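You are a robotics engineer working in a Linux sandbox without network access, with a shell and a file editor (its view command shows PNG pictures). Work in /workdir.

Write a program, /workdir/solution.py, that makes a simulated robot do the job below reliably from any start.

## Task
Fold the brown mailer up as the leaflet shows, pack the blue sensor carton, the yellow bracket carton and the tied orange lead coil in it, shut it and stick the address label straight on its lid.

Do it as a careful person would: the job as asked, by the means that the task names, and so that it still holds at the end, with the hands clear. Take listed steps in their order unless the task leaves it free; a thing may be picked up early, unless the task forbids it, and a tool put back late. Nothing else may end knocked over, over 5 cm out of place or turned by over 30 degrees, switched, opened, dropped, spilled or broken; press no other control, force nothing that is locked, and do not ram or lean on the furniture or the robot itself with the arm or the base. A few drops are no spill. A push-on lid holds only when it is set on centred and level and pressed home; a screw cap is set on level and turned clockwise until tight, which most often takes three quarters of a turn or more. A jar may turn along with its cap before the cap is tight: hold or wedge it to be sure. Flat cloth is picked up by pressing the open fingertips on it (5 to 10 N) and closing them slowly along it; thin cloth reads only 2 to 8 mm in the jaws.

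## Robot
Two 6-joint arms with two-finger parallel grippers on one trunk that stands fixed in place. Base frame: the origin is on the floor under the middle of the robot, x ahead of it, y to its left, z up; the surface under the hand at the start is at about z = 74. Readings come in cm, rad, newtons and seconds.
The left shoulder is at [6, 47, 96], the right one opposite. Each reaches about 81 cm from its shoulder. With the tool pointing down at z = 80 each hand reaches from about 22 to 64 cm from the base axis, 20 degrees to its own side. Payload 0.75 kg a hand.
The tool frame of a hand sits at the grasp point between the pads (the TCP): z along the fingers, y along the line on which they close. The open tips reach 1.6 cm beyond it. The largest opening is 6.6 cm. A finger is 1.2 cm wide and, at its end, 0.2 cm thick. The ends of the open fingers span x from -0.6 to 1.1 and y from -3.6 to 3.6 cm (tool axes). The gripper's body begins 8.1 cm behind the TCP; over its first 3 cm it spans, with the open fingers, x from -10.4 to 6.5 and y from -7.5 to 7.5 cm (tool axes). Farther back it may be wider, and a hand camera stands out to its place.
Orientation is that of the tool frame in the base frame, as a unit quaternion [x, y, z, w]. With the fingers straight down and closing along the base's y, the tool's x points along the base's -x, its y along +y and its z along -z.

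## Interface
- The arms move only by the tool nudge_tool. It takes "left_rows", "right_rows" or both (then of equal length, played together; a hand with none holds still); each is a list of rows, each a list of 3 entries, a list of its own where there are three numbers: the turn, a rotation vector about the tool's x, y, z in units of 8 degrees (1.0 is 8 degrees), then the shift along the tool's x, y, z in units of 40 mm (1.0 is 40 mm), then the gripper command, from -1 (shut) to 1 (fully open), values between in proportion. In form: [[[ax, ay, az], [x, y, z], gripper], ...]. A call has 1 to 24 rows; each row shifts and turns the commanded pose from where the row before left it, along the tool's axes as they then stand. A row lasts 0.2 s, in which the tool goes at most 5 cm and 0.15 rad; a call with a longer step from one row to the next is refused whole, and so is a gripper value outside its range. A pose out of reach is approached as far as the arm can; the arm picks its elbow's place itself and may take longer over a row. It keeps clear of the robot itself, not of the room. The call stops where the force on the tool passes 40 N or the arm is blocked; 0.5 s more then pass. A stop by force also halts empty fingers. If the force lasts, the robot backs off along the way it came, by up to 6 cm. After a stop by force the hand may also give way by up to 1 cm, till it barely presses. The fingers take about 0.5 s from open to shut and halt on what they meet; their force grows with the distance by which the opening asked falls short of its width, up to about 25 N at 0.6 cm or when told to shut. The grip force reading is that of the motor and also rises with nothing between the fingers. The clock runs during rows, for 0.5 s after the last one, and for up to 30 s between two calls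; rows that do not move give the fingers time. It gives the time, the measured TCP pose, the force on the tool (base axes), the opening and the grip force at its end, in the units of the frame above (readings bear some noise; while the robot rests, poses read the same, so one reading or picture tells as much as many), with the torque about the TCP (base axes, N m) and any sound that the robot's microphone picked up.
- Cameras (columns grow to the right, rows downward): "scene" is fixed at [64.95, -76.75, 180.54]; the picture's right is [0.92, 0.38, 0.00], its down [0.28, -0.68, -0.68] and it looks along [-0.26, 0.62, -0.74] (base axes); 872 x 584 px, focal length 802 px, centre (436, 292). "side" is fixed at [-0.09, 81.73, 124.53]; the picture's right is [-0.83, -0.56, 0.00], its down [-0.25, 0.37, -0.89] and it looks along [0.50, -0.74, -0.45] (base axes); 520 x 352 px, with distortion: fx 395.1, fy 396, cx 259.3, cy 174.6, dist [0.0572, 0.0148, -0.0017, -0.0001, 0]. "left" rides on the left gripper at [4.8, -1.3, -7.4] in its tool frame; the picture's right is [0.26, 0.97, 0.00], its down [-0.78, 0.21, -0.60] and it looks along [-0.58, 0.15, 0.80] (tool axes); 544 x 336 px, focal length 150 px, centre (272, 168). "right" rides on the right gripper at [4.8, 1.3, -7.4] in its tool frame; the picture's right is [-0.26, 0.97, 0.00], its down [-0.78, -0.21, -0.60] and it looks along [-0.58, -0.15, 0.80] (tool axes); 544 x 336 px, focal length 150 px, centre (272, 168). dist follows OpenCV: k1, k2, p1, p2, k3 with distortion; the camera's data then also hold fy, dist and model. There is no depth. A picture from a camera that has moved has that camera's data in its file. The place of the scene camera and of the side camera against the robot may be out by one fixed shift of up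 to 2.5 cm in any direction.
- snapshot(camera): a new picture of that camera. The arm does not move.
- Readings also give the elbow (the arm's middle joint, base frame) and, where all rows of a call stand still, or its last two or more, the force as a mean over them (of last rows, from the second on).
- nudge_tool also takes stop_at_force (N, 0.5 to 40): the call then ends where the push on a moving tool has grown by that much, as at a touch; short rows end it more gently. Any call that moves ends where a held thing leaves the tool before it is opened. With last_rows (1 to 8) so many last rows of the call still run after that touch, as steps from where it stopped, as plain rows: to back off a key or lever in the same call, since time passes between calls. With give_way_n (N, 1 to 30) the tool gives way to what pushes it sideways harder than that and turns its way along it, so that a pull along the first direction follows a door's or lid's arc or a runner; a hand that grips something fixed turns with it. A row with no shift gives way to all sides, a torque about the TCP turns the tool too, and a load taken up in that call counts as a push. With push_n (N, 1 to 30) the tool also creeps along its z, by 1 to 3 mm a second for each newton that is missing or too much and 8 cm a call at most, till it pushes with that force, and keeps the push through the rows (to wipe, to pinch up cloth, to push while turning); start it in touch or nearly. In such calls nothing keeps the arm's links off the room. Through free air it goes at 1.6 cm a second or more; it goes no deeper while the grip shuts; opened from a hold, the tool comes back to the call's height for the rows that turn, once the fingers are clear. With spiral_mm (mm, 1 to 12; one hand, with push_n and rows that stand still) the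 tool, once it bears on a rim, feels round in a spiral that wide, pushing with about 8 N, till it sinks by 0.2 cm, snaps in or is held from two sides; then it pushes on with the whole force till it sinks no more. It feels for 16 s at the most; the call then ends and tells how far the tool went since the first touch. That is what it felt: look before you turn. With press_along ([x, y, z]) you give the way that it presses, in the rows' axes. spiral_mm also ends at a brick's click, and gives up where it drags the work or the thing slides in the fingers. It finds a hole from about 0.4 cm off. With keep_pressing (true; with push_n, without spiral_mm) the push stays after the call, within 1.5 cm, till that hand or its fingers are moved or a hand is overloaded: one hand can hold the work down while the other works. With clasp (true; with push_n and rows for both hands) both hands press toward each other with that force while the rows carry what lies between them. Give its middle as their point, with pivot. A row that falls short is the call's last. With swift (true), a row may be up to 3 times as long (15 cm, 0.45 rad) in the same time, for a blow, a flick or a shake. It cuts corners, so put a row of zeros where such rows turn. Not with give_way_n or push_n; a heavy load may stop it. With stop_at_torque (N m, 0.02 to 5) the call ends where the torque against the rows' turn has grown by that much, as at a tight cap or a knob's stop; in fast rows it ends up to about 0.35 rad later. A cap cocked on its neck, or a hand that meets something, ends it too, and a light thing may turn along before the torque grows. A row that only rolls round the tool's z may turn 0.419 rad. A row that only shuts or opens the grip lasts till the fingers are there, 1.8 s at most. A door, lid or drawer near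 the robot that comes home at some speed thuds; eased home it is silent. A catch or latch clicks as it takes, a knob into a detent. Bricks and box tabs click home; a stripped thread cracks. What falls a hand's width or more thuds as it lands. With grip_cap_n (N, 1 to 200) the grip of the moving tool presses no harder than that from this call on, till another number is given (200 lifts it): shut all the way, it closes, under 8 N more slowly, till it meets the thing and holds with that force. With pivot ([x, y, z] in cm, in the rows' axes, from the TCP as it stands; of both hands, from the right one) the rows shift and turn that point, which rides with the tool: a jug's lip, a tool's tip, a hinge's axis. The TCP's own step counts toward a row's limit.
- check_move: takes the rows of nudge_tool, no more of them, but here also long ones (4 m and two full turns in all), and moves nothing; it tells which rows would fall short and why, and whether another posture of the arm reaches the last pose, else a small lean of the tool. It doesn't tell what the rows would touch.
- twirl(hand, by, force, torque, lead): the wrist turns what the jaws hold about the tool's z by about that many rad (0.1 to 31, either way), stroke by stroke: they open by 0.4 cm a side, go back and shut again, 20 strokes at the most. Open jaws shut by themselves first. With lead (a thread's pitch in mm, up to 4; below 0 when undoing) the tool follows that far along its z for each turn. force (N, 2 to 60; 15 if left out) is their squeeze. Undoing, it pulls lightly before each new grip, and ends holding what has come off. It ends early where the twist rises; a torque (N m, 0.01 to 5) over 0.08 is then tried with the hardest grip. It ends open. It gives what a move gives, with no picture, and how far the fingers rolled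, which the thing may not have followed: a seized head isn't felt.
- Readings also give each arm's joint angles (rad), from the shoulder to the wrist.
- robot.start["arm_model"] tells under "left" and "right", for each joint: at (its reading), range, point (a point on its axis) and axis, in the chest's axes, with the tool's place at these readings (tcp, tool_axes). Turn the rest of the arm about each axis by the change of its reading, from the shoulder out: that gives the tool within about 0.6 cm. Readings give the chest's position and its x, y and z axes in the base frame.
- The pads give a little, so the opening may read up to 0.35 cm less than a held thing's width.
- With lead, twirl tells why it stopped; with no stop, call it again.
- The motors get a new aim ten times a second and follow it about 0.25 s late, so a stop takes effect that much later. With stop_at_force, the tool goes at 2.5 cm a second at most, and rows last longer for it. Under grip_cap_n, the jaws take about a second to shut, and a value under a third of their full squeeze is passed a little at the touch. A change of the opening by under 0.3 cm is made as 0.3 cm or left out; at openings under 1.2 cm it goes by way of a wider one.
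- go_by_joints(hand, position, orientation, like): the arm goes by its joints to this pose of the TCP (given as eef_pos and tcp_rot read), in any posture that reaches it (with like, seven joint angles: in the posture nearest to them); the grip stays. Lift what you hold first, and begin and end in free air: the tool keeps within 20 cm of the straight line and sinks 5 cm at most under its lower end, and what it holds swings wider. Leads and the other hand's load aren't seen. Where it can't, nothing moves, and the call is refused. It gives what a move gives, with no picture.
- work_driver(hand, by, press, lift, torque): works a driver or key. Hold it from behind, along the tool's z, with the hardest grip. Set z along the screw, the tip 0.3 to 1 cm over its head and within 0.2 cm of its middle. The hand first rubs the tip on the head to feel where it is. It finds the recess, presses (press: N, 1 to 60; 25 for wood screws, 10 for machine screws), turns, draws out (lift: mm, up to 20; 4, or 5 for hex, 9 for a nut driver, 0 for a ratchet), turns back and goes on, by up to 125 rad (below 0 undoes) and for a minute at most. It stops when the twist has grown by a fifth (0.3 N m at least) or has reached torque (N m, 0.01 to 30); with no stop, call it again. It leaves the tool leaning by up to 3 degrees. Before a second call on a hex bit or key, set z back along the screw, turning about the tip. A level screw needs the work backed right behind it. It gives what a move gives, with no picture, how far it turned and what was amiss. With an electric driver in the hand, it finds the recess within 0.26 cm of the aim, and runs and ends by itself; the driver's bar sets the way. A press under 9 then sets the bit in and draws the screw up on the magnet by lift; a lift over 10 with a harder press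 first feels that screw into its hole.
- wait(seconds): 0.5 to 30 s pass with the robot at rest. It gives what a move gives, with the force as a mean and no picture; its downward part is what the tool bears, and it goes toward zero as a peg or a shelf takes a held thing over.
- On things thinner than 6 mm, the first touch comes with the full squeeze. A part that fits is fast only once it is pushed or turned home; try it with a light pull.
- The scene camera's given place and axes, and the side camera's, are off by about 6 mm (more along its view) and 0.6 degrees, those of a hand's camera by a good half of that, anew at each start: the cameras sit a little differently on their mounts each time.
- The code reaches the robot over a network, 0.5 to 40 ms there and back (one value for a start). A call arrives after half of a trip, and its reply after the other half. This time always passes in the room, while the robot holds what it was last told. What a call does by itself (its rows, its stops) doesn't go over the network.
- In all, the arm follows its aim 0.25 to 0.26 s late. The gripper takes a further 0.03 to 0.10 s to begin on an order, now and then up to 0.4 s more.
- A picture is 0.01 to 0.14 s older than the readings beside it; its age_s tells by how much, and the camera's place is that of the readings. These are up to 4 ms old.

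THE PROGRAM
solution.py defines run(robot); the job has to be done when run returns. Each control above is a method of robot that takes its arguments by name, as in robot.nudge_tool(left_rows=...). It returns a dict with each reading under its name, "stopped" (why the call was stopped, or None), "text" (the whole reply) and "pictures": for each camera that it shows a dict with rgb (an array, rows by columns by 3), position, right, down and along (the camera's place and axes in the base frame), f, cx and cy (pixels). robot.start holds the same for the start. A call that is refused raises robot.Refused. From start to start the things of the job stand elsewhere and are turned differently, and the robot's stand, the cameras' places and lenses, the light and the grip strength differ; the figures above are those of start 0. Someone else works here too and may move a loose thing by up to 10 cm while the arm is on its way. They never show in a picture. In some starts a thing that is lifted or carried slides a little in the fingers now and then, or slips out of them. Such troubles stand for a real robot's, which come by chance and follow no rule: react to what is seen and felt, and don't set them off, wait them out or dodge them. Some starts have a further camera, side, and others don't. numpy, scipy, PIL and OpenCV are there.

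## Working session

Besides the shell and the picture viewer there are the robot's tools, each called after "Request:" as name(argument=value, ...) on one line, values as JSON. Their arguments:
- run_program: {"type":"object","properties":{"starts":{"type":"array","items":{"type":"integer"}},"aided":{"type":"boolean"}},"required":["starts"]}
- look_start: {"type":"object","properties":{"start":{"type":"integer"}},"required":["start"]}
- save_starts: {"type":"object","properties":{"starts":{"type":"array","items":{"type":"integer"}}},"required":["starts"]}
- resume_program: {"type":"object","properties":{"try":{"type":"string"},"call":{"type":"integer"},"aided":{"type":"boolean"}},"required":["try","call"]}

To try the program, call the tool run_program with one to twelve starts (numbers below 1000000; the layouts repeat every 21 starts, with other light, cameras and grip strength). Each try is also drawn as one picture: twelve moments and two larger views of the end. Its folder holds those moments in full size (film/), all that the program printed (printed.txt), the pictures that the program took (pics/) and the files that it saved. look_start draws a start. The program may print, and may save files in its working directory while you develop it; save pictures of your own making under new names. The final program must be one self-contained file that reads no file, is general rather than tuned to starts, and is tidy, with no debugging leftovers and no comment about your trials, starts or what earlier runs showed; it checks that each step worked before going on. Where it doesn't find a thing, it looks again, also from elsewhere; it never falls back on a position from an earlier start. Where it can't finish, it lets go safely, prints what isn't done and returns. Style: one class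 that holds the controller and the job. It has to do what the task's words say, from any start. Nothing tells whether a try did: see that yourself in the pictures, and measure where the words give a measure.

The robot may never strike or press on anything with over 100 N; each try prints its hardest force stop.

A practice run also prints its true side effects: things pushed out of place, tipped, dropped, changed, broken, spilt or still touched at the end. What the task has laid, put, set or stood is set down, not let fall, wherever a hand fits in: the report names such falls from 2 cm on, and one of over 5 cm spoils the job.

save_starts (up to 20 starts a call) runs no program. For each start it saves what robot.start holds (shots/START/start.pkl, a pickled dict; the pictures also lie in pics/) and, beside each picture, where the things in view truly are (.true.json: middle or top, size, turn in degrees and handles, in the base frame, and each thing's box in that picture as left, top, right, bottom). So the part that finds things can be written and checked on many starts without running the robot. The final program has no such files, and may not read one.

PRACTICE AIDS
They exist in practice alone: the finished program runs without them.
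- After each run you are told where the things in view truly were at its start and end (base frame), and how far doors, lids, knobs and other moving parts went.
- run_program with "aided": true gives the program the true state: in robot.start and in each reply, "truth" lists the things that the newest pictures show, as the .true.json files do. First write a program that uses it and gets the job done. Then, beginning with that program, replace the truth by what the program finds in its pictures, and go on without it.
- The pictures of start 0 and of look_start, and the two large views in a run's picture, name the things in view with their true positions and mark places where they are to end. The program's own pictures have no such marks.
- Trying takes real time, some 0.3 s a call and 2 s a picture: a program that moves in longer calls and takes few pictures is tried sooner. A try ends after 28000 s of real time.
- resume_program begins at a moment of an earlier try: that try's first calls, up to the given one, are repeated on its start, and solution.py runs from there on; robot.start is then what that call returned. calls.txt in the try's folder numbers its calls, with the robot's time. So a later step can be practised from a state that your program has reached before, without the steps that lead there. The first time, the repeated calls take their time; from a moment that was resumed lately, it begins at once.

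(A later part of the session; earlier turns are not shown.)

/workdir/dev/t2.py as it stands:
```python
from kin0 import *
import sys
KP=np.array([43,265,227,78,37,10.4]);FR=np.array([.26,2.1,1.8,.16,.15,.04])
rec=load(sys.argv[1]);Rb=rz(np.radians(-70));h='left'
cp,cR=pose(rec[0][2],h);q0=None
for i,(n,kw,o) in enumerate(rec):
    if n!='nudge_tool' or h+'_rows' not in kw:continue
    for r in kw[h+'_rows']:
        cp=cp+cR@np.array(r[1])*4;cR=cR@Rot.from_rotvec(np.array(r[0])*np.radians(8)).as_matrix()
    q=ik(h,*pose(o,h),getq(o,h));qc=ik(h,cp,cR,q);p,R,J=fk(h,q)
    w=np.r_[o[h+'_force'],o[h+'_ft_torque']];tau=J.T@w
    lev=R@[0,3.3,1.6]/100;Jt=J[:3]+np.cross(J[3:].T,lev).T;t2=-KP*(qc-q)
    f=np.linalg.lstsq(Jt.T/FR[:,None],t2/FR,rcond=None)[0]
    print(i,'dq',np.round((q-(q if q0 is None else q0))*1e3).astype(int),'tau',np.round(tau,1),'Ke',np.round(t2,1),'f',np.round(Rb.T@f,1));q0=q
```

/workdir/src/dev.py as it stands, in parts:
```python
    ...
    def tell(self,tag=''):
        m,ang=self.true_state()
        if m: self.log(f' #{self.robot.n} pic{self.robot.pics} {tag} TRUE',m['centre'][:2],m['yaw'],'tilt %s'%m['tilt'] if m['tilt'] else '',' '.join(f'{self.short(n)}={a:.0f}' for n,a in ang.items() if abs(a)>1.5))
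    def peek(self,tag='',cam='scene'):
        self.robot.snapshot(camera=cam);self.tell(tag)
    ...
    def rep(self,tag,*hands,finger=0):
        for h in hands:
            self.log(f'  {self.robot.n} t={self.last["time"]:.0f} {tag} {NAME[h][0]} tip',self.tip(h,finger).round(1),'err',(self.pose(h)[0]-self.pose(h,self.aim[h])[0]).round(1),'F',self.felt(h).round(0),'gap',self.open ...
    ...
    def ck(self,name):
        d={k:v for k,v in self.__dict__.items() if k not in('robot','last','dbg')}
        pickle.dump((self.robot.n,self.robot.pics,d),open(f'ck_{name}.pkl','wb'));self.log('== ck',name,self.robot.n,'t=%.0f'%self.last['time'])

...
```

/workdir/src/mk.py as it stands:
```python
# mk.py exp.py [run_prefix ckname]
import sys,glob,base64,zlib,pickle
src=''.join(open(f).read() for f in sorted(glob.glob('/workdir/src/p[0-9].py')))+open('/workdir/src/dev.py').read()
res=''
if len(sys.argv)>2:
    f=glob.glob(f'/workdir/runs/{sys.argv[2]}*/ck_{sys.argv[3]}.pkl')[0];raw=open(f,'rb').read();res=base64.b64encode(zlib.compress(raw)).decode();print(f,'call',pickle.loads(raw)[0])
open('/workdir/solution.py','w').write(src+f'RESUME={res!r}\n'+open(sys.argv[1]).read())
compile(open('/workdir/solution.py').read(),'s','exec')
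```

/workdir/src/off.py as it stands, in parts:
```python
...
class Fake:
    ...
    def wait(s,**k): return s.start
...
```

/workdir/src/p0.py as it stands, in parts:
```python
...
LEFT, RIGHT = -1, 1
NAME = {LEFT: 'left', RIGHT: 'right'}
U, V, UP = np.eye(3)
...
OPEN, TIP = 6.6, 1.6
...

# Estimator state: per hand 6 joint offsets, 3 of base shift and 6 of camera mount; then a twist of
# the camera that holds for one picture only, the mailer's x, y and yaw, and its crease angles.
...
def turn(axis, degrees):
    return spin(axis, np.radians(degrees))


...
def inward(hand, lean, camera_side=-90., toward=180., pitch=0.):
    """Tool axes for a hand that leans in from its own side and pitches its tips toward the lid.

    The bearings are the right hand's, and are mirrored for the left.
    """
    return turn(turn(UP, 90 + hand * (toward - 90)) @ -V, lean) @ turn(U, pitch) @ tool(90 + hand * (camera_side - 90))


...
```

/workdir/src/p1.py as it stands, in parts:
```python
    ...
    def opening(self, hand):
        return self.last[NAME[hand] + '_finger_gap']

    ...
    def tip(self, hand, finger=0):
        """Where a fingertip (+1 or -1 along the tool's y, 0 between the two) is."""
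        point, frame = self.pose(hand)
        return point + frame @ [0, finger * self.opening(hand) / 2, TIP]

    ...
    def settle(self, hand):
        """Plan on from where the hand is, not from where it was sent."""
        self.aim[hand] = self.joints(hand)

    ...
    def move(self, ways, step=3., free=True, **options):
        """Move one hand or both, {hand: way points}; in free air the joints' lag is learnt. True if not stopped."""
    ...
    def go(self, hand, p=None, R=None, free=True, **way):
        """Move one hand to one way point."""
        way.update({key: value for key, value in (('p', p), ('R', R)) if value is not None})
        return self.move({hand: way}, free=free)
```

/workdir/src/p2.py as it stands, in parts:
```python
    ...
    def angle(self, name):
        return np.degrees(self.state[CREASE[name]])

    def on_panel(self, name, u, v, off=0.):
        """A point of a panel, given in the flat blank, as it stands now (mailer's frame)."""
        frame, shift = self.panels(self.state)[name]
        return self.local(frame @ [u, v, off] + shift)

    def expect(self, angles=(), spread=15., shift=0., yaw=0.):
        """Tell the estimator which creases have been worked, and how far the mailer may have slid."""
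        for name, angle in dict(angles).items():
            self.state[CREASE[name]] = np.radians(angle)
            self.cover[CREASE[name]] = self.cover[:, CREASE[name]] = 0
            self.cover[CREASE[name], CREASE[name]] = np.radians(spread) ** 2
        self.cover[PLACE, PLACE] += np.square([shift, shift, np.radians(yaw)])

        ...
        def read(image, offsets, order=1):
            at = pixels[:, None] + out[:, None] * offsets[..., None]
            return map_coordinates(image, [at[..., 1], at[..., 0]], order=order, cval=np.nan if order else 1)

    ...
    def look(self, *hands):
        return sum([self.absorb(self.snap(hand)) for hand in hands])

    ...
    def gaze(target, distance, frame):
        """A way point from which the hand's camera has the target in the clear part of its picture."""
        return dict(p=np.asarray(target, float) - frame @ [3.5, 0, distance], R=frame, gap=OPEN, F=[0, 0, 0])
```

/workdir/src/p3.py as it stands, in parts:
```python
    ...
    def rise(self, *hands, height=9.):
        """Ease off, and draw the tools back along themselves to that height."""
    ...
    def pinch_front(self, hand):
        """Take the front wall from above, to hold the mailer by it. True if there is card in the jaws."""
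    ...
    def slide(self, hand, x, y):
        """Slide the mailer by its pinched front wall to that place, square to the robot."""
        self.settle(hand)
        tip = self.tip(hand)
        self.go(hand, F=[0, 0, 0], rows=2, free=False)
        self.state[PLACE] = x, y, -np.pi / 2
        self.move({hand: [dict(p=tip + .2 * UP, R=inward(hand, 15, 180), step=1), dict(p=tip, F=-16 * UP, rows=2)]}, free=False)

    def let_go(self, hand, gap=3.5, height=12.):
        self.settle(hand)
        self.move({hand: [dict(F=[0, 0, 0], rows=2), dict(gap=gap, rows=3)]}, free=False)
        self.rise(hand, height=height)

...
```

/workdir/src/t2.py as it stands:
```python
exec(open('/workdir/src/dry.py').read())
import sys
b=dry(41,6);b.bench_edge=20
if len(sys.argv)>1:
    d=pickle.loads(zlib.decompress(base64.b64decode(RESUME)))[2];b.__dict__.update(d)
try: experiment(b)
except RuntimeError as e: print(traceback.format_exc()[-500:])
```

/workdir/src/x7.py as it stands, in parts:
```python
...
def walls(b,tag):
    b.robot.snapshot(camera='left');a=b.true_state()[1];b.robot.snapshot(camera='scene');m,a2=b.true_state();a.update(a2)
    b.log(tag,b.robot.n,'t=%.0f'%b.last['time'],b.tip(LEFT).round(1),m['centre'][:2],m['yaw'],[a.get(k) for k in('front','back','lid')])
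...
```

View /workdir/v/s.png

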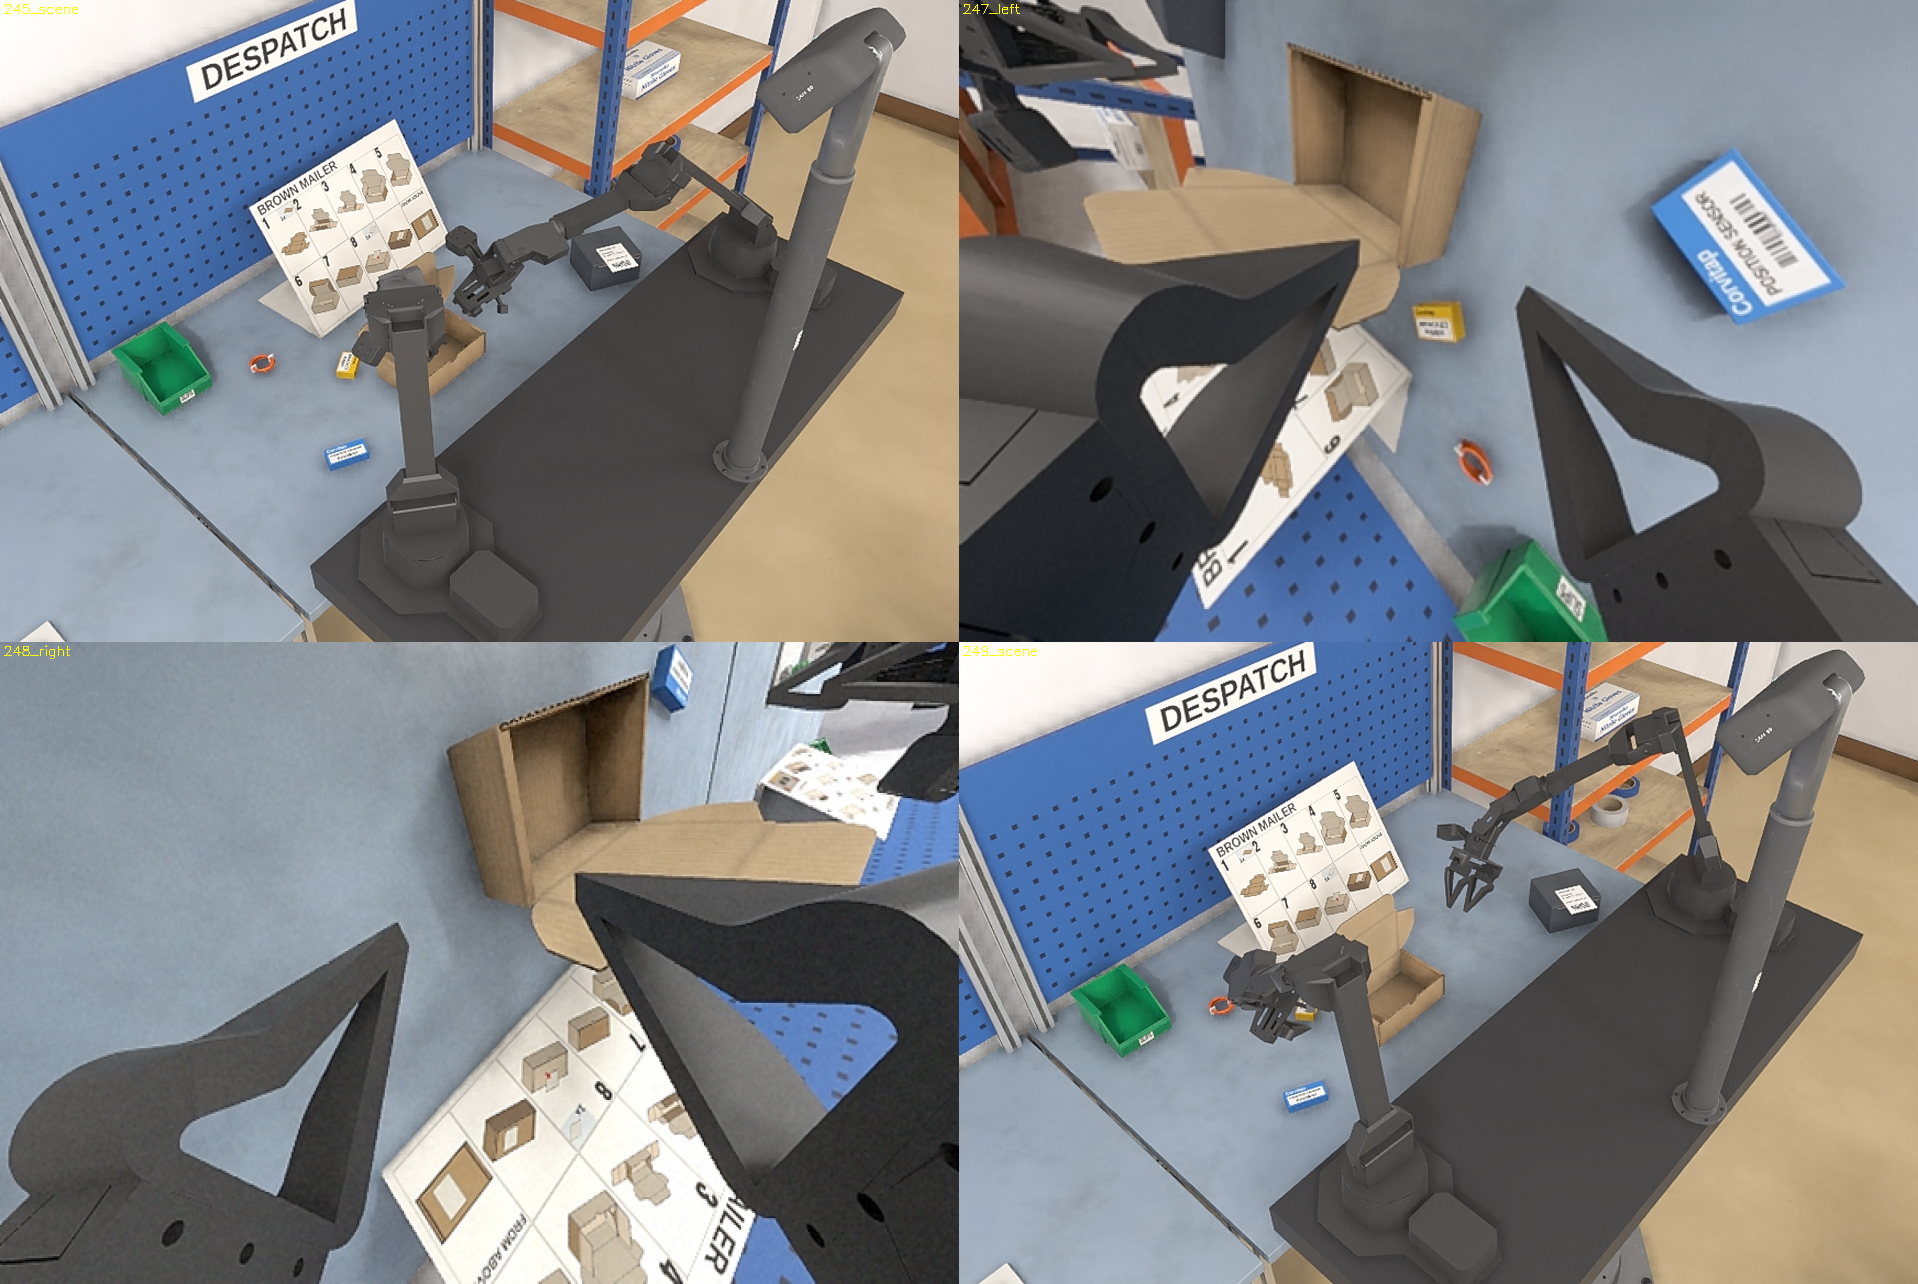

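```bash
cd /workdir/src; cat > p4.py <<'E'

    # ------------------------------------------------------------------ lid

    def fold_wings(self):
        """Pinch both wings of the upright lid, and crank each in while the other hand steadies the mailer."""
        tilt = turn(U, self.angle('back') + self.angle('lid') - 90)
        grips = {hand: (self.on_panel('lid', hand * 8.2, 18.6), tilt @ inward(hand, WING_LEAN, 0)) for hand in NAME}

        def bent(hand, angle, radius=3., up=0., **way):
            root, frame = grips[hand]
            swing = turn(tilt @ UP, -hand * angle)
            return dict(way, p=root + swing @ (radius * hand * U - up * frame[:, 2]), R=swing @ frame)

        self.move({hand: [bent(hand, 0, 6, 7, gap=4), bent(hand, 0, up=3), bent(hand, 0, step=1)] for hand in NAME})
        self.move({hand: [dict(gap=0, rows=3), dict(rows=2)] for hand in NAME}, free=False)
        self.rep('wings', *NAME)  #D
        self.peek()  #D
        if min(map(self.opening, NAME)) > .08:
            self.move({hand: [bent(hand, a) for a in range(6, 67, 6)] for hand in NAME}, free=False)
            for hand in NAME:
                self.move({hand: [bent(hand, a) for a in range(72, 133, 6)]}, free=False)
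                self.last = self.robot.wait(seconds=8)
                self.rep('wing', hand)  #D
                self.peek()  #D
                self.move({hand: [bent(hand, a) for a in range(126, 70, -6)]}, free=False)
        self.move({hand: [dict(gap=2.5, rows=3), bent(hand, 72, 4, 4), bent(hand, 50, 9, 9)] for hand in NAME}, free=False)

    def on_lid(self, lid, tuck, radius, along):
        """A point on the tuck, that far from its crease, at these angles of lid (from upright) and tuck."""
        return LID_HINGE + turn(U, lid) @ (LID_LENGTH * UP + radius * turn(U, tuck) @ UP) + along * U

    def crease_tuck(self, hand):
        """Pinch the tuck from above and crank it over, bearing down through the lid so that the mailer stays put."""
        lid = self.angle('back') + self.angle('lid') - 90

        def bent(angle, radius=3., **way):
            return dict(way, p=self.on_lid(lid, angle, radius, hand), R=turn(U, lid + angle) @ inward(hand, 20, 180))

        self.move({hand: [bent(0, 9, gap=4.5), bent(0, 6), bent(0, step=1)]})
        self.move({hand: [dict(gap=0, rows=3), dict(rows=2)]}, free=False)
        held = self.opening(hand) > .08
        self.rep('tuck', hand)  #D
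        if held:
            self.move({hand: [bent(0, F=-6 * UP, rows=2)] + [bent(a) for a in range(6, 85, 6)]}, free=False)
            self.last = self.robot.wait(seconds=4)
            self.rep('cranked', hand)  #D
            self.peek()  #D
            self.move({hand: [bent(a) for a in range(78, 45, -6)] + [dict(F=[0, 0, 0])]}, free=False)
        self.move({hand: [dict(gap=3, rows=3), bent(48 * held, 8.5)]}, free=False)
        return held

    def close_lid(self, hand):
        """Squeeze lid and tuck into a wedge between the fingers, swing it into the mailer, and press the lid home."""
        start = self.angle('back') + self.angle('lid') - 90

        def wedge(lid, tuck, gap, radius=3.6, **way):
            return dict(way, p=self.on_lid(lid, tuck, radius, hand), finger=-hand, gap=gap, R=turn(U, lid - 20) @ inward(hand, 20, 180))

        self.move({hand: [dict(wedge(start, 10, OPEN), p=self.on_lid(start, 20, 8, hand)), wedge(start, 30, OPEN, 4.2)]}, step=2)
        self.move({hand: [wedge(start, t, gap) for t, gap in ((45, OPEN), (60, OPEN), (75, 6), (90, 5.3), (105, 4.6), (120, 3.8), (135, 2.9))]},
                  step=.5, free=False)
        self.rep('wedge', hand, finger=-hand)  #D
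        self.peek()  #D
        self.ck('wedge')  #D
        for lids in ((8, 16, 24), (32, 40, 48), (54, 60), (66, 72)):
            self.move({hand: [wedge(lid, 135, 2.9, F=turn(U, lid) @ (-np.interp(lid, (20, 55), (5, 0)) * UP), rows=2) for lid in lids]}, free=False)
            self.rep(lids[-1], hand, finger=-hand)  #D
            self.peek()  #D
        self.ck('entered')  #D
        self.settle(hand)
        rear = self.tip(hand, hand)
        self.move({hand: [dict(p=rear, finger=hand, gap=5.5, rows=3)]}, free=False)
        self.peek('opened')  #D
        self.move({hand: [dict(p=[hand, -2.6, 6.1], finger=hand, R=turn(U, 25) @ inward(hand, 20, 180), step=.5), dict(F=-12 * UP, rows=3), dict(rows=5)]}, free=False)
        self.rep('pressed', hand, finger=hand)  #D
        self.peek()  #D
        self.rise(hand, height=14)
        self.peek('free')  #D
E
python3 - <<'E'
s=open('/workdir/src/p0.py').read()
s=s.replace("# Estimator state:","LID_HINGE, LID_LENGTH, WING_LEAN = np.array([0, 5.65, 5.95]), 10.97, 12\n\n# Estimator state:")
open('/workdir/src/p0.py','w').write(s)
E
cat > x13.py <<'E'
def overview(b):
    b.move({k:b.gaze([k*7,-2,7],15,inward(k,45)) for k in NAME});return b.look(*NAME)
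def experiment(b):
    assert b.pinch_front(LEFT);b.slide(LEFT,39,3);b.let_go(LEFT);b.expect(shift=.5,yaw=2);b.expect({'lid':0},2);overview(b);b.ck('centre')
    b.fold_wings();b.peek('wings');b.expect({('wing',h):72 for h in NAME},8,shift=.5,yaw=2);b.expect({'lid':0},3);overview(b);b.ck('wings')
    assert b.crease_tuck(LEFT);b.peek('creased');b.ck('creased')
    b.close_lid(LEFT);b.last=b.robot.wait(seconds=10);b.peek('later');b.ck('shut')
E
python3 mk.py x13.py 056 right; cat off.py; sed -i 's/b.__dict__.update(d)$/b.__dict__.update(d);b.slack={}/' t2.py; python3 t2.py r
```

```text
/workdir/runs/056_start20/ck_right.pkl call 210
import os,json,glob
os.chdir('/tmp');exec(open('/workdir/solution.py').read())
class Fake:
    def __init__(s,start): s.start=start;s.truth=[];s.n=0;s.pics=0
    def wait(s,**k): return s.start
    def snapshot(s,**k): return s.start
def job(s): return MailerJob(Fake(pickle.load(open(f'/workdir/shots/{s}/start.pkl','rb'))))
def pic(run,n):
    f=[x for x in sorted(glob.glob(f'/workdir/runs/{run}*/pics/*.png')) if '/000_' not in x][n-1];j=json.load(open(f[:-4]+'.json'));j['rgb']=cv2.imread(f)[...,::-1];return (-1 if 'left' in f else 1),j
def load(run,name,start):
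    b=job(start);b.__dict__.update(pickle.load(open(glob.glob(f'/workdir/runs/{run}*/ck_{name}.pkl')[0],'rb'))[2]);return b
fold_wings:823<experiment:944 {'l rail hand': 0.6, 'l rail tuck': -0.3, 'l cam hand': 0.3}
fold_wings:827<experiment:944 {'l rail hand': 0.6, 'l rail tuck': -0.3}
fold_wings:823<experiment:944 {'r rail hand': 0.1, 'r rail tuck': -0.4, 'r cam hand': -0.0}
fold_wings:827<experiment:944 {'r rail hand': 0.1, 'r rail tuck': -0.4}
unreachable -1 [-1.    3.78 19.17] 1.0 [ -55.   20.   93.   29.   32. -161.]
Traceback (most recent call last):
  File "/workdir/src/t2.py", line 6, in <module>
    try: experiment(b)
         ~~~~~~~~~~^^^
  File "<string>", line 945, in experiment
  File "<string>", line 846, in crease_tuck
  File "<string>", line 24, in move
  File "<string>", line 234, in trace
RuntimeError: the left hand cannot reach where it has to
```

```bash
cd /workdir/src; python3 - <<'E'
s=open('p4.py').read()
s=s.replace("hand * 8.2, 18.6","hand * 8.2, 19.3").replace("radius=3., up=0.","radius=2.6, up=0.").replace("inward(hand, 20, 180)","inward(hand, 20, 0)")
s=s.replace("finger=-hand","finger=XX").replace("finger=hand","finger=-hand").replace("finger=XX","finger=hand").replace("rear = self.tip(hand, hand)","rear = self.tip(hand, -hand)")
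open('p4.py','w').write(s)
s=open('p0.py').read()
s=s.replace("10.97, 12","10.97, 9")
open('p0.py','w').write(s)
E
python3 mk.py x13.py 056 right; python3 t2.py r
```

```text
/workdir/runs/056_start20/ck_right.pkl call 210
fold_wings:823<experiment:944 {'l rail hand': 0.5, 'l rail tuck': -0.3, 'l cam hand': 0.6}
fold_wings:827<experiment:944 {'l rail hand': 0.5, 'l rail tuck': -0.3}
fold_wings:823<experiment:944 {'r rail hand': 0.2, 'r rail tuck': -0.3, 'r cam hand': 0.2}
fold_wings:827<experiment:944 {'r rail hand': 0.2, 'r rail tuck': -0.2}
unreachable -1 [-1.    3.11 24.46] 1.0 [-39.  50.  28. -24.  99.  41.]
Traceback (most recent call last):
  File "/workdir/src/t2.py", line 6, in <module>
    try: experiment(b)
         ~~~~~~~~~~^^^
  File "<string>", line 946, in experiment
  File "<string>", line 861, in close_lid
  File "<string>", line 24, in move
  File "<string>", line 234, in trace
RuntimeError: the left hand cannot reach where it has to
```

```bash
cd /workdir/src; python3 - <<'E'
s=open('p4.py').read()
s=s.replace("""            return dict(way, p=self.on_lid(lid, tuck, radius, hand), finger=hand, gap=gap, R=turn(U, lid - 20) @ inward(hand, 20, 0))""",
"""            frame = turn(U, lid - np.interp(tuck, (30, 135), (5, 20))) @ inward(hand, 28, 0)
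            return dict(way, p=self.on_lid(lid, tuck, radius, hand), finger=hand, gap=gap, R=frame)""")
s=s.replace("R=turn(U, 25) @ inward(hand, 20, 0)","R=turn(U, 25) @ inward(hand, 28, 0)")
open('p4.py','w').write(s)
E
python3 mk.py x13.py 056 right; python3 t2.py r | tail -8
```

```text
/workdir/runs/056_start20/ck_right.pkl call 210
    try: experiment(b)
         ~~~~~~~~~~^^^
  File "<string>", line 947, in experiment
  File "<string>", line 877, in close_lid
  File "<string>", line 24, in move
  File "<string>", line 234, in trace
RuntimeError: the left hand cannot reach where it has to
```

```bash
cd /workdir/src; python3 t2.py r | grep -v fold_wings | head -8; sed -n 877p ../solution.py
```

```text
close_lid:863<experiment:947 {'l rail tuck': -0.3, 'l cam tuck': -0.3}
close_lid:869<experiment:947 {'l rail tuck': -0.3, 'l cam tuck': -0.2, 'l wrist tuck': 0.5}
close_lid:869<experiment:947 {'l limit5': 0.3, 'l rail tuck': -0.3}
close_lid:869<experiment:947 {'l limit5': 0.1}
unreachable -1 [-1, -2.6, 6.1] 1.0 [-60.  28. 114. 101.   9. -63.]
Traceback (most recent call last):
  File "/workdir/src/t2.py", line 6, in <module>
    try: experiment(b)
```

```bash
cd /workdir/src; python3 - <<'E'
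s=open('p4.py').read()
s=s.replace("(5, 20))) @ inward(hand, 28, 0)","(5, 20))) @ inward(hand, np.interp(lid, (8, 48), (26, 0)), 0)")
s=s.replace("R=turn(U, 25) @ inward(hand, 28, 0)","R=turn(U, 25) @ inward(hand, 0, 0)")
open('p4.py','w').write(s)
E
python3 mk.py x13.py 056 right; python3 t2.py r | grep -v fold_wings | head -8
```

```text
/workdir/runs/056_start20/ck_right.pkl call 210
close_lid:863<experiment:947 {'l rail tuck': -0.3, 'l cam tuck': -0.2}
close_lid:869<experiment:947 {'l rail tuck': -0.4, 'l cam tuck': -0.2, 'l wrist tuck': 0.6}
close_lid:869<experiment:947 {'l rail tuck': -0.3}
```

Request:
resume_program(try="056_start20", call=210, aided=true)

```text
start 20: the program ran to its end; ended at 493 s after 54 calls; force stops 0; side effects: pk box lid is still touched; picture: runs/057_start20/film.png
truly, at the start (base frame, cm): brown mailer middle [31.3, 0.2, 74.1], turned -87.0 degrees; blue sensor carton middle [35.0, 38.4, 74.9], turned -115.0 degrees; brown mailer inside top [31.7, 0.3, 74.3], turned -87.0 degrees; yellow bracket carton middle [44.7, 23.5, 74.9], turned 130.0 degrees; tied orange lead coil middle [64.7, 34.0, 74.8], turned -112.0 degrees; address label middle [27.2, -33.1, 81.5], turned -118.0 degrees; brown mailer back wall middle [39.8, 0.7, 74.1], turned to -0.0 degrees (shut 90.0, open 0.0); brown mailer right back ear middle [40.3, -10.8, 74.1], turned to 0.0 degrees (shut 90.0, open 0.0); brown mailer right outer wall middle [32.0, -12.0, 74.1], turned to -0.0 degrees (shut 90.0, open 0.0); brown mailer right wall top middle [32.2, -15.2, 74.1], turned to 0.0 degrees (shut 90.0, open 0.0); brown mailer front wall middle [22.8, -0.2, 74.1], turned to 0.0 degrees (shut 90.0, open 0.0); brown mailer right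 front ear middle [23.5, -11.7, 74.1], turned to -0.0 degrees (shut 90.0, open 0.0); brown mailer lid middle [48.2, 1.2, 74.1], turned to -0.0 degrees (shut 90.0, open 0.0); brown mailer right inner wall middle [32.3, -18.4, 74.1], turned to 0.0 degrees (shut 90.0, open 0.0); brown mailer right lid wing middle [48.9, -9.1, 74.1], turned to 0.0 degrees (shut 90.0, open 0.0); brown mailer left back ear middle [39.0, 12.2, 74.1], turned to 0.0 degrees (shut 90.0, open 0.0)
truly, at the end (base frame, cm): brown mailer middle [30.5, 4.4, 74.1], turned -90.0 degrees; blue sensor carton middle [35.0, 38.4, 74.9], turned -115.0 degrees; brown mailer inside top [30.9, 4.4, 74.3], turned -90.0 degrees; yellow bracket carton middle [51.5, 23.1, 74.9], turned 125.0 degrees; tied orange lead coil middle [64.7, 34.0, 74.8], turned -112.0 degrees; address label middle [27.2, -33.1, 81.5], turned -118.0 degrees; brown mailer tuck flap middle [31.0, 4.4, 90.1], turned to 87.8 degrees (shut 90.0, open 0.0); brown mailer lid middle [34.7, 4.4, 85.3], turned to 12.3 degrees (shut 90.0, open 0.0); brown mailer left lid wing middle [32.7, 13.2, 84.9], turned to 73.6 degrees (shut 90.0, open 0.0); brown mailer right lid wing middle [32.8, -4.5, 84.9], turned to 70.8 degrees (shut 90.0, open 0.0); brown mailer left wall top middle [30.5, 13.4, 79.9], turned to 94.2 degrees (shut 90.0, open 0.0); brown mailer back wall middle [36.1, 4.4, 77.1], turned to 91.1 degrees (shut 90.0, open 0.0); brown mailer right wall top middle [30.5, -4.6, 79.9], turned to 94.4 degrees (shut 90.0, open 0.0); brown mailer front wall middle [24.8, 4.4, 77.0], turned to 90.3 degrees (shut 90.0, open 0.0); brown mailer left inner wall middle [30.5, 13.0, 77.1], turned to 85.1 degrees (shut 90.0, open 0.0); brown mailer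 left outer wall middle [30.5, 13.8, 77.1], turned to 89.5 degrees (shut 90.0, open 0.0)
truly, parts that move: brown mailer back wall turns from 90 (shut) to 0 (open) degrees: -0 at the start, -0 to 91.3 on the way, 91.1 at the end; brown mailer right back ear turns from 90 (shut) to 0 (open) degrees: 0 at the start, 0 to 89.9 on the way, 89.5 at the end; brown mailer right outer wall turns from 90 (shut) to 0 (open) degrees: -0 at the start, -5.2 to 90.4 on the way, 89.6 at the end; brown mailer right wall top turns from 90 (shut) to 0 (open) degrees: 0 at the start, 0 to 99.2 on the way, 94.4 at the end; brown mailer front wall turns from 90 (shut) to 0 (open) degrees: 0 at the start, 0 to 90.5 on the way, 90.3 at the end; brown mailer right front ear turns from 90 (shut) to 0 (open) degrees: -0 at the start, -0 to 89.9 on the way, 89.5 at the end; brown mailer lid turns from 90 (shut) to 0 (open) degrees: -0 at the start, -0.1 to 27.9 on the way, 12.3 at the end; brown mailer right inner wall turns from 90 (shut) to 0 (open) degrees: 0 at the start, 0 to 109.6 on the way, 98.6 at the end
```

```bash
cd /workdir; sed -i 's/if abs(a)>1.5))/if abs(a)>1.5 and not(getattr(self,"quiet",0) and n not in("lid","tuck") and n[0]!="wing")))/' src/dev.py; ./L 260 | sed -E 's/(front|back|[fb]ear.|outer.|ridge.|inner.)=[-0-9()]+ ?//g'
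```

```text
/workdir/runs/057_start20
  213 t=392 front pinch l tip [-5.  -5.9  3.1] err [-0.1 -0.2 -0.2] F [-3. -1. 10.] gap 0.18 33.4
 look pic56 l ok 362 0.50 [ 39.1   3.5 -89.9] err [ 0.1 -0.2  0.1] 
 look pic57 r ok 381 0.75 [ 39.2   3.4 -89.8] err [ 0.2 -0.3  0.2] 
== ck centre 220 t=402
  222 t=409 wings l tip [-11.    5.8  13.7] err [-0.1  0.1 -0.1] F [4. 4. 0.] gap 0.18 33.1
  222 t=409 wings r tip [10.9  5.7 13.6] err [ 0.1  0.1 -0.2] F [-5.  6.  1.] gap 0.18 32.9
 #223 pic58  TRUE [39.2, 3.7] -89.0  
  226 t=423 wing l tip [-6.2  3.5 13.8] err [ 0.3 -0.2 -0. ] F [-2. -1.  1.] gap 0.18 33.0
 #227 pic59  TRUE [39.4, 3.7] -88.0 tilt 1 tuck=-12 wingL=130 wingR=67
  230 t=437 wing r tip [ 5.6  3.3 13.7] err [-0.8 -0.4 -0.1] F [-1. -0.  1.] gap 0.18 32.7
 #231 pic60  TRUE [39.2, 4.1] -90.0  tuck=-9 wingL=73 wingR=130
 #234 pic61 wings TRUE [39.2, 3.9] -90.0  wingL=72 wingR=71
 look pic62 l ok 361 0.50 [ 39.3   3.8 -90. ] err [ 0.1 -0.1 -0. ] wingL=74(72) wingR=72(71)
 look pic63 r ok 367 0.50 [ 39.2   3.8 -90.3] err [-0.  -0.1 -0.3] wingL=70(72) wingR=72(71)
== ck wings 237 t=444
  239 t=451 tuck l tip [-1.   5.4 19.8] err [ 0.   0.  -0.1] F [-0.  0.  0.] gap 0.18 32.8
  241 t=459 cranked l tip [-0.7  2.3 17. ] err [ 0.3 -0.1 -0.1] F [-1. -1.  8.] gap 0.18 32.9
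 #242 pic64  TRUE [39.0, 4.0] -90.0 tilt 3 lid=6 tuck=83 wingL=72 wingR=71
 #245 pic65 creased TRUE [39.0, 4.1] -90.0  tuck=46 wingL=72 wingR=71
== ck creased 245 t=463
  247 t=469 wedge l tip [-0.6  2.7 14.7] err [ 0.4 -0.2  0.4] F [-5. -6.  4.] gap 2.89 1.6
 #248 pic66  TRUE [39.2, 3.9] -90.0 tilt 1 lid=5 tuck=133 wingL=72 wingR=71
== ck wedge 248 t=469
  249 t=471 24 l tip [-1.3  0.6 12.6] err [-0.3  0.7  0. ] F [5. 4. 4.] gap 2.91 1.6
 #250 pic67  TRUE [39.1, 4.5] -89.0  lid=16 tuck=141 wingL=72 wingR=71
  251 t=472 48 l tip [-1.2 -1.6 10.1] err [-0.2  0.7  0.5] F [1. 2. 6.] gap 2.96 3.3
 #252 pic68  TRUE [36.6, 4.4] -89.0  lid=20 tuck=149 wingL=72 wingR=71
  253 t=474 60 l tip [-1.3 -1.6  9. ] err [-0.3  1.4  1.1] F [ 0.  4. 11.] gap 3.04 6.1
 #254 pic69  TRUE [35.2, 4.4] -89.0  lid=22 tuck=153 wingL=73 wingR=72
  255 t=475 72 l tip [-1.1 -0.8  8.7] err [-0.2  2.3  2.7] F [ 0.  5. 22.] gap 3.15 11.7
 #256 pic70  TRUE [35.2, 4.4] -89.0  lid=28 tuck=158 wingL=75 wingR=73
== ck entered 256 t=475
 #258 pic71 opened TRUE [34.9, 4.5] -89.0  lid=25 tuck=95 wingL=74 wingR=72
  259 t=481 pressed l tip [-0.9 -1.   7.8] err [0.1 1.4 1.5] F [-1.  3. 21.] gap 5.75 6.5
 #260 pic72  TRUE [33.2, 4.2] -91.0  lid=21 tuck=98 wingL=74 wingR=71
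 #262 pic73 free TRUE [30.5, 4.4] -90.0  lid=12 tuck=88 wingL=74 wingR=71
 #264 pic74 later TRUE [30.5, 4.4] -90.0  lid=12 tuck=88 wingL=74 wingR=71
== ck shut 264 t=493
end t=493 calls 264
```

```bash
cd /workdir; python3 sheet.py 057 scene 3 2.6 330,150,540,350 -15 -9
```

```text
/workdir/runs/057_start20 6
```

View /workdir/v/s.png

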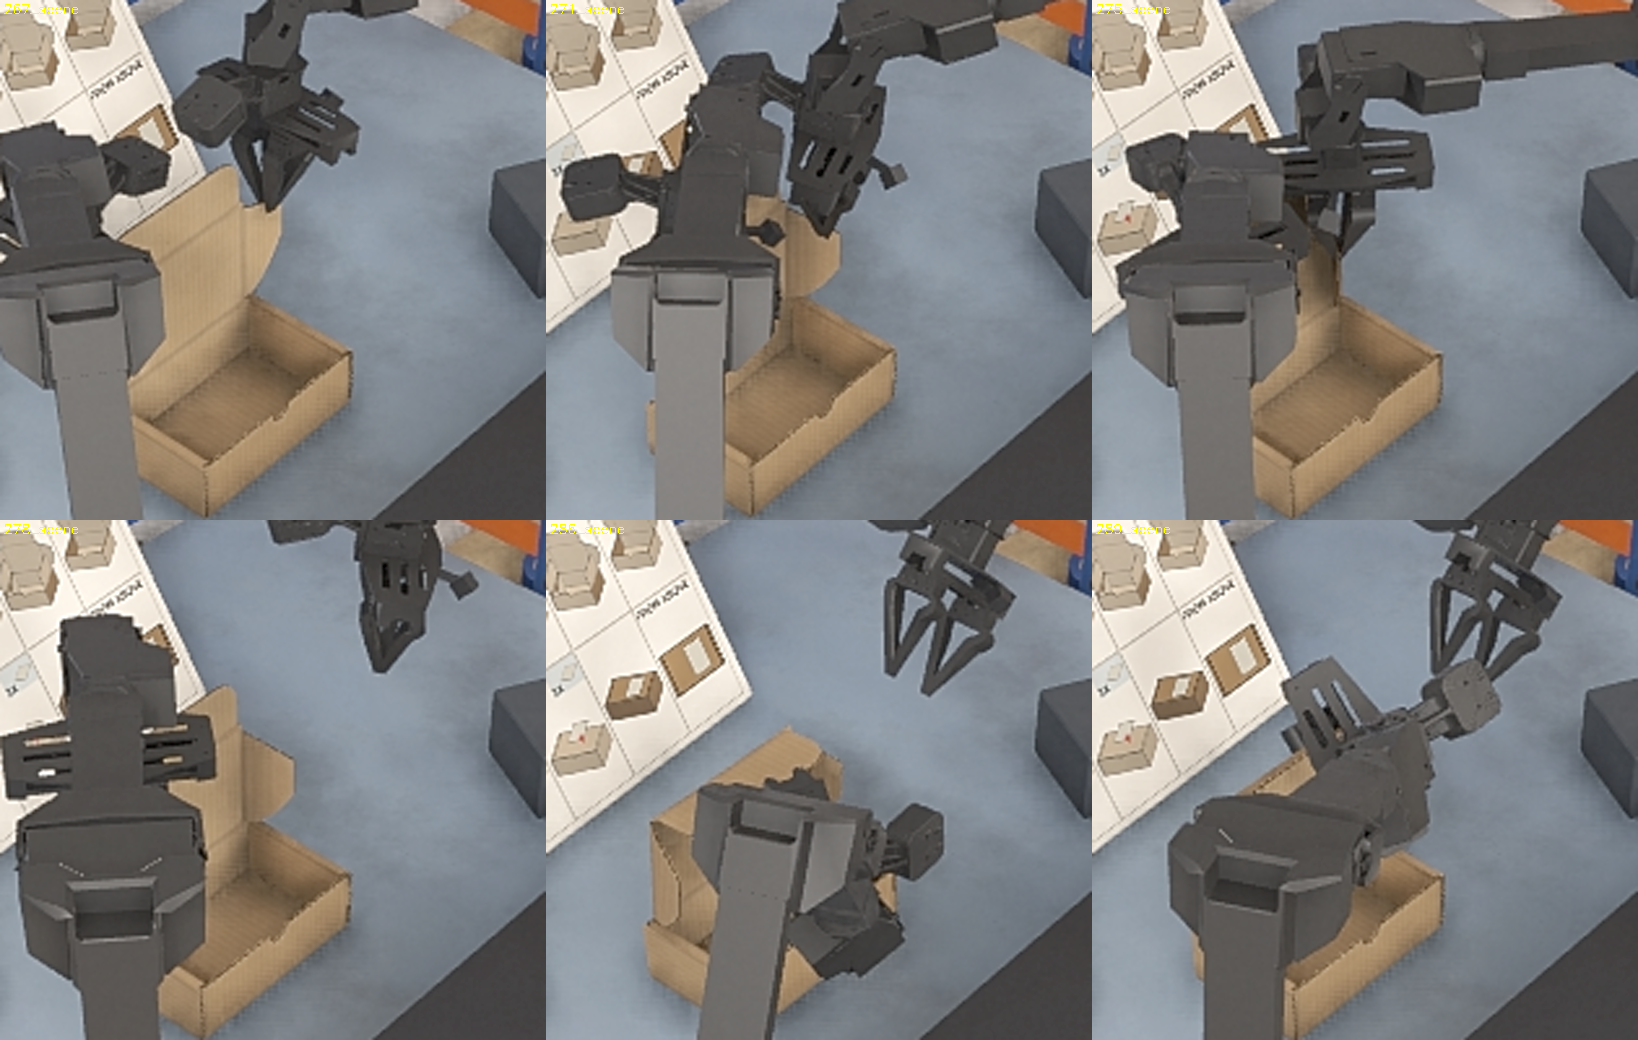

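```bash
cd /workdir/src; python3 - <<'E'
s=open('p4.py').read()
a=s.index("    def fold_wings(self):");b=s.index("    def on_lid(")
s=s[:a]+'''    def lid_angle(self):
        """How far the lid has come from upright."""
        return self.angle('back') + self.angle('lid') - 90

    def enter_wings(self):
        """Pinch both wings, crank them square, and lower the lid by them until they are inside the side walls."""
        start = self.lid_angle()

        def bent(hand, wing, lid=start, radius=3.2, up=0., **way):
            frame, tilt, swing = inward(hand, 20, 0), turn(U, lid), turn(UP, -hand * wing)
            grip = [hand * 8.2, 0, 6.2 + 1.3 * hand] + swing @ (radius * hand * U - up * frame[:, 2])
            return dict(way, p=LID_HINGE + tilt @ grip, R=tilt @ swing @ frame)

        self.move({hand: [bent(hand, 0, radius=7, up=8, gap=4.5), bent(hand, 0, up=5), bent(hand, 0, step=1)] for hand in NAME})
        self.move({hand: [dict(gap=0, rows=3), dict(rows=2)] for hand in NAME}, free=False)
        self.rep('wings', *NAME)  #D
        self.peek()  #D
        held = min(map(self.opening, NAME)) > .08
        if held:
            self.move({hand: [bent(hand, wing) for wing in np.linspace(6, 93, 15)] for hand in NAME}, free=False)
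            self.rep('square', *NAME)  #D
            self.peek()  #D
            self.move({hand: [bent(hand, 93, lid, F=turn(U, lid) @ (-3 * UP), rows=2) for lid in np.linspace(start, 40, 8)] + [dict(rows=3)]
                       for hand in NAME}, free=False)
            self.rep('lowered', *NAME)  #D
            self.peek()  #D
        wing, lid = (93, 40) if held else (0, start)
        self.move({hand: [dict(F=[0, 0, 0]), dict(gap=2, rows=3), bent(hand, wing, lid, 4, 5), bent(hand, wing, lid, 6.5, 11),
                          dict(p=[hand * 16, -6, 17], R=inward(hand, 30))] for hand in NAME}, free=False)
        return held

'''+s[b:]
s=s.replace("lid = self.angle('back') + self.angle('lid') - 90","lid = self.lid_angle()").replace("start = self.angle('back') + self.angle('lid') - 90","start = self.lid_angle()")
s=s.replace("for lids in ((8, 16, 24), (32, 40, 48), (54, 60), (66, 72)):","for lids in np.linspace(start, 72, 9)[1:].reshape(4, 2):")
s=s.replace("np.interp(lid, (20, 55), (5, 0))","np.interp(lid, (40, 65), (3, 0))").replace("np.interp(lid, (8, 48), (26, 0))","0")
open('p4.py','w').write(s)
s=open('p0.py').read()
s=s.replace("LID_HINGE, LID_LENGTH, WING_LEAN = np.array([0, 5.65, 5.95]), 10.97, 9","LID_HINGE, LID_LENGTH = np.array([0, 5.65, 5.95]), 10.97")
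open('p0.py','w').write(s)
E
cat > x13.py <<'E'
def overview(b):
    b.move({k:b.gaze([k*7,-2,7],15,inward(k,45)) for k in NAME});return b.look(*NAME)
def experiment(b):
    b.quiet=1
    assert b.crease_tuck(LEFT);b.peek('creased');b.expect({'tuck':46},6,shift=.3,yaw=1);b.go(LEFT,[-16,0,24],inward(LEFT,25,0));b.ck('creased')
    assert b.enter_wings();b.peek('wings');b.expect({('wing',h):87 for h in NAME},1,shift=.5,yaw=2);b.expect({'lid':33},8);overview(b);b.ck('wings')
    b.close_lid(LEFT);b.last=b.robot.wait(seconds=10);b.peek('later');b.ck('shut')
E
python3 mk.py x13.py 057 centre; python3 t2.py r | head -20
```

```text
/workdir/runs/057_start20/ck_centre.pkl call 220
enter_wings:825<experiment:953 {'l rail hand': -0.0, 'l rail tuck': -0.1, 'r rail hand': -0.0}
enter_wings:828<experiment:953 {'l rail hand': -0.0, 'l rail tuck': -0.1, 'r rail hand': -0.0}
enter_wings:833<experiment:953 {'l rail hand': -0.3, 'l cam plate': 0.5, 'r rail hand': -0.3}
close_lid:876<experiment:954 {'l rail tuck': 0.5, 'l cam tuck': 0.5}
close_lid:876<experiment:954 {'l rail tuck': 0.5}
close_lid:882<experiment:954 {'l rail tuck': 0.5}
close_lid:884<experiment:954 {'l rail tuck': -0.3}
```

```bash
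cd /workdir/src; python3 - <<'E'
s=open('p4.py').read()
s=s.replace("bent(hand, wing, lid, 4, 5), bent(hand, wing, lid, 6.5, 11),","bent(hand, .9 * wing, lid, 3.6, 4.5), bent(hand, .6 * wing, lid, 6, 8),")
open('p4.py','w').write(s)
E
python3 mk.py x13.py 057 centre; python3 t2.py r | head -4
```

```text
/workdir/runs/057_start20/ck_centre.pkl call 220
enter_wings:825<experiment:953 {'l rail hand': -0.0, 'l rail tuck': -0.1, 'r rail hand': -0.0}
enter_wings:828<experiment:953 {'l rail hand': -0.0, 'l rail tuck': -0.1, 'r rail hand': -0.0}
enter_wings:833<experiment:953 {'l rail hand': -0.0, 'r rail hand': -0.0}
close_lid:876<experiment:954 {'l rail tuck': 0.5, 'l cam tuck': 0.5}
```

Request:
resume_program(try="057_start20", call=220, aided=true)

```text
start 20: the program ran to its end; ended at 478 s after 41 calls; force stops 0; side effects: pk box lid is still touched; picture: runs/058_start20/film.png
truly, at the start (base frame, cm): brown mailer middle [31.3, 0.2, 74.1], turned -87.0 degrees; blue sensor carton middle [35.0, 38.4, 74.9], turned -115.0 degrees; brown mailer inside top [31.7, 0.3, 74.3], turned -87.0 degrees; yellow bracket carton middle [44.7, 23.5, 74.9], turned 130.0 degrees; tied orange lead coil middle [64.7, 34.0, 74.8], turned -112.0 degrees; address label middle [27.2, -33.1, 81.5], turned -118.0 degrees; brown mailer back wall middle [39.8, 0.7, 74.1], turned to -0.0 degrees (shut 90.0, open 0.0); brown mailer right back ear middle [40.3, -10.8, 74.1], turned to 0.0 degrees (shut 90.0, open 0.0); brown mailer right outer wall middle [32.0, -12.0, 74.1], turned to -0.0 degrees (shut 90.0, open 0.0); brown mailer right wall top middle [32.2, -15.2, 74.1], turned to 0.0 degrees (shut 90.0, open 0.0); brown mailer front wall middle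 [22.8, -0.2, 74.1], turned to 0.0 degrees (shut 90.0, open 0.0); brown mailer right front ear middle [23.5, -11.7, 74.1], turned to -0.0 degrees (shut 90.0, open 0.0); brown mailer lid middle [48.2, 1.2, 74.1], turned to -0.0 degrees (shut 90.0, open 0.0); brown mailer right inner wall middle [32.3, -18.4, 74.1], turned to 0.0 degrees (shut 90.0, open 0.0); brown mailer right lid wing middle [48.9, -9.1, 74.1], turned to 0.0 degrees (shut 90.0, open 0.0); brown mailer left back ear middle [39.0, 12.2, 74.1], turned to 0.0 degrees (shut 90.0, open 0.0)
truly, at the end (base frame, cm): brown mailer middle [32.7, 3.4, 74.2], turned -86.0 degrees; blue sensor carton middle [35.0, 38.4, 74.9], turned -115.0 degrees; brown mailer inside top [33.1, 3.4, 74.3], turned -86.0 degrees; yellow bracket carton middle [51.5, 23.1, 74.9], turned 125.0 degrees; tied orange lead coil middle [64.7, 34.0, 74.8], turned -112.0 degrees; address label middle [27.2, -33.1, 81.5], turned -118.0 degrees; brown mailer tuck flap middle [32.3, 3.3, 89.7], turned to 85.5 degrees (shut 90.0, open 0.0); brown mailer lid middle [36.5, 3.6, 85.2], turned to 17.9 degrees (shut 90.0, open 0.0); brown mailer left lid wing middle [34.3, 13.2, 84.7], turned to 46.3 degrees (shut 90.0, open 0.0); brown mailer left wall top middle [32.1, 12.3, 79.9], turned to 94.8 degrees (shut 90.0, open 0.0); brown mailer right lid wing middle [35.7, -6.1, 84.7], turned to 47.3 degrees (shut 90.0, open 0.0); brown mailer front wall middle [27.1, 2.9, 77.0], turned to 90.4 degrees (shut 90.0, open 0.0); brown mailer back wall middle [38.3, 3.8, 77.1], turned to 91.0 degrees (shut 90.0, open 0.0); brown mailer right wall top middle [33.4, -5.6, 79.9], turned to 94.9 degrees (shut 90.0, open 0.0); brown mailer left inner wall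 middle [32.1, 12.0, 77.0], turned to 84.5 degrees (shut 90.0, open 0.0); brown mailer left outer wall middle [32.0, 12.7, 77.1], turned to 89.6 degrees (shut 90.0, open 0.0)
truly, parts that move: brown mailer back wall turns from 90 (shut) to 0 (open) degrees: -0 at the start, -0 to 91.3 on the way, 91 at the end; brown mailer right back ear turns from 90 (shut) to 0 (open) degrees: 0 at the start, 0 to 0 on the way, 0 at the end; brown mailer right outer wall turns from 90 (shut) to 0 (open) degrees: -0 at the start, -0 to 89.6 on the way, 89.6 at the end; brown mailer right wall top turns from 90 (shut) to 0 (open) degrees: 0 at the start, 0 to 96 on the way, 94.9 at the end; brown mailer front wall turns from 90 (shut) to 0 (open) degrees: 0 at the start, 0 to 90.5 on the way, 90.4 at the end; brown mailer right front ear turns from 90 (shut) to 0 (open) degrees: -0 at the start, -0 to 89.5 on the way, 89.5 at the end; brown mailer lid turns from 90 (shut) to 0 (open) degrees: -0 at the start, -0.1 to 28.5 on the way, 17.9 at the end; brown mailer right inner wall turns from 90 (shut) to 0 (open) degrees: 0 at the start, 0 to 98.7 on the way, 98.6 at the end
```

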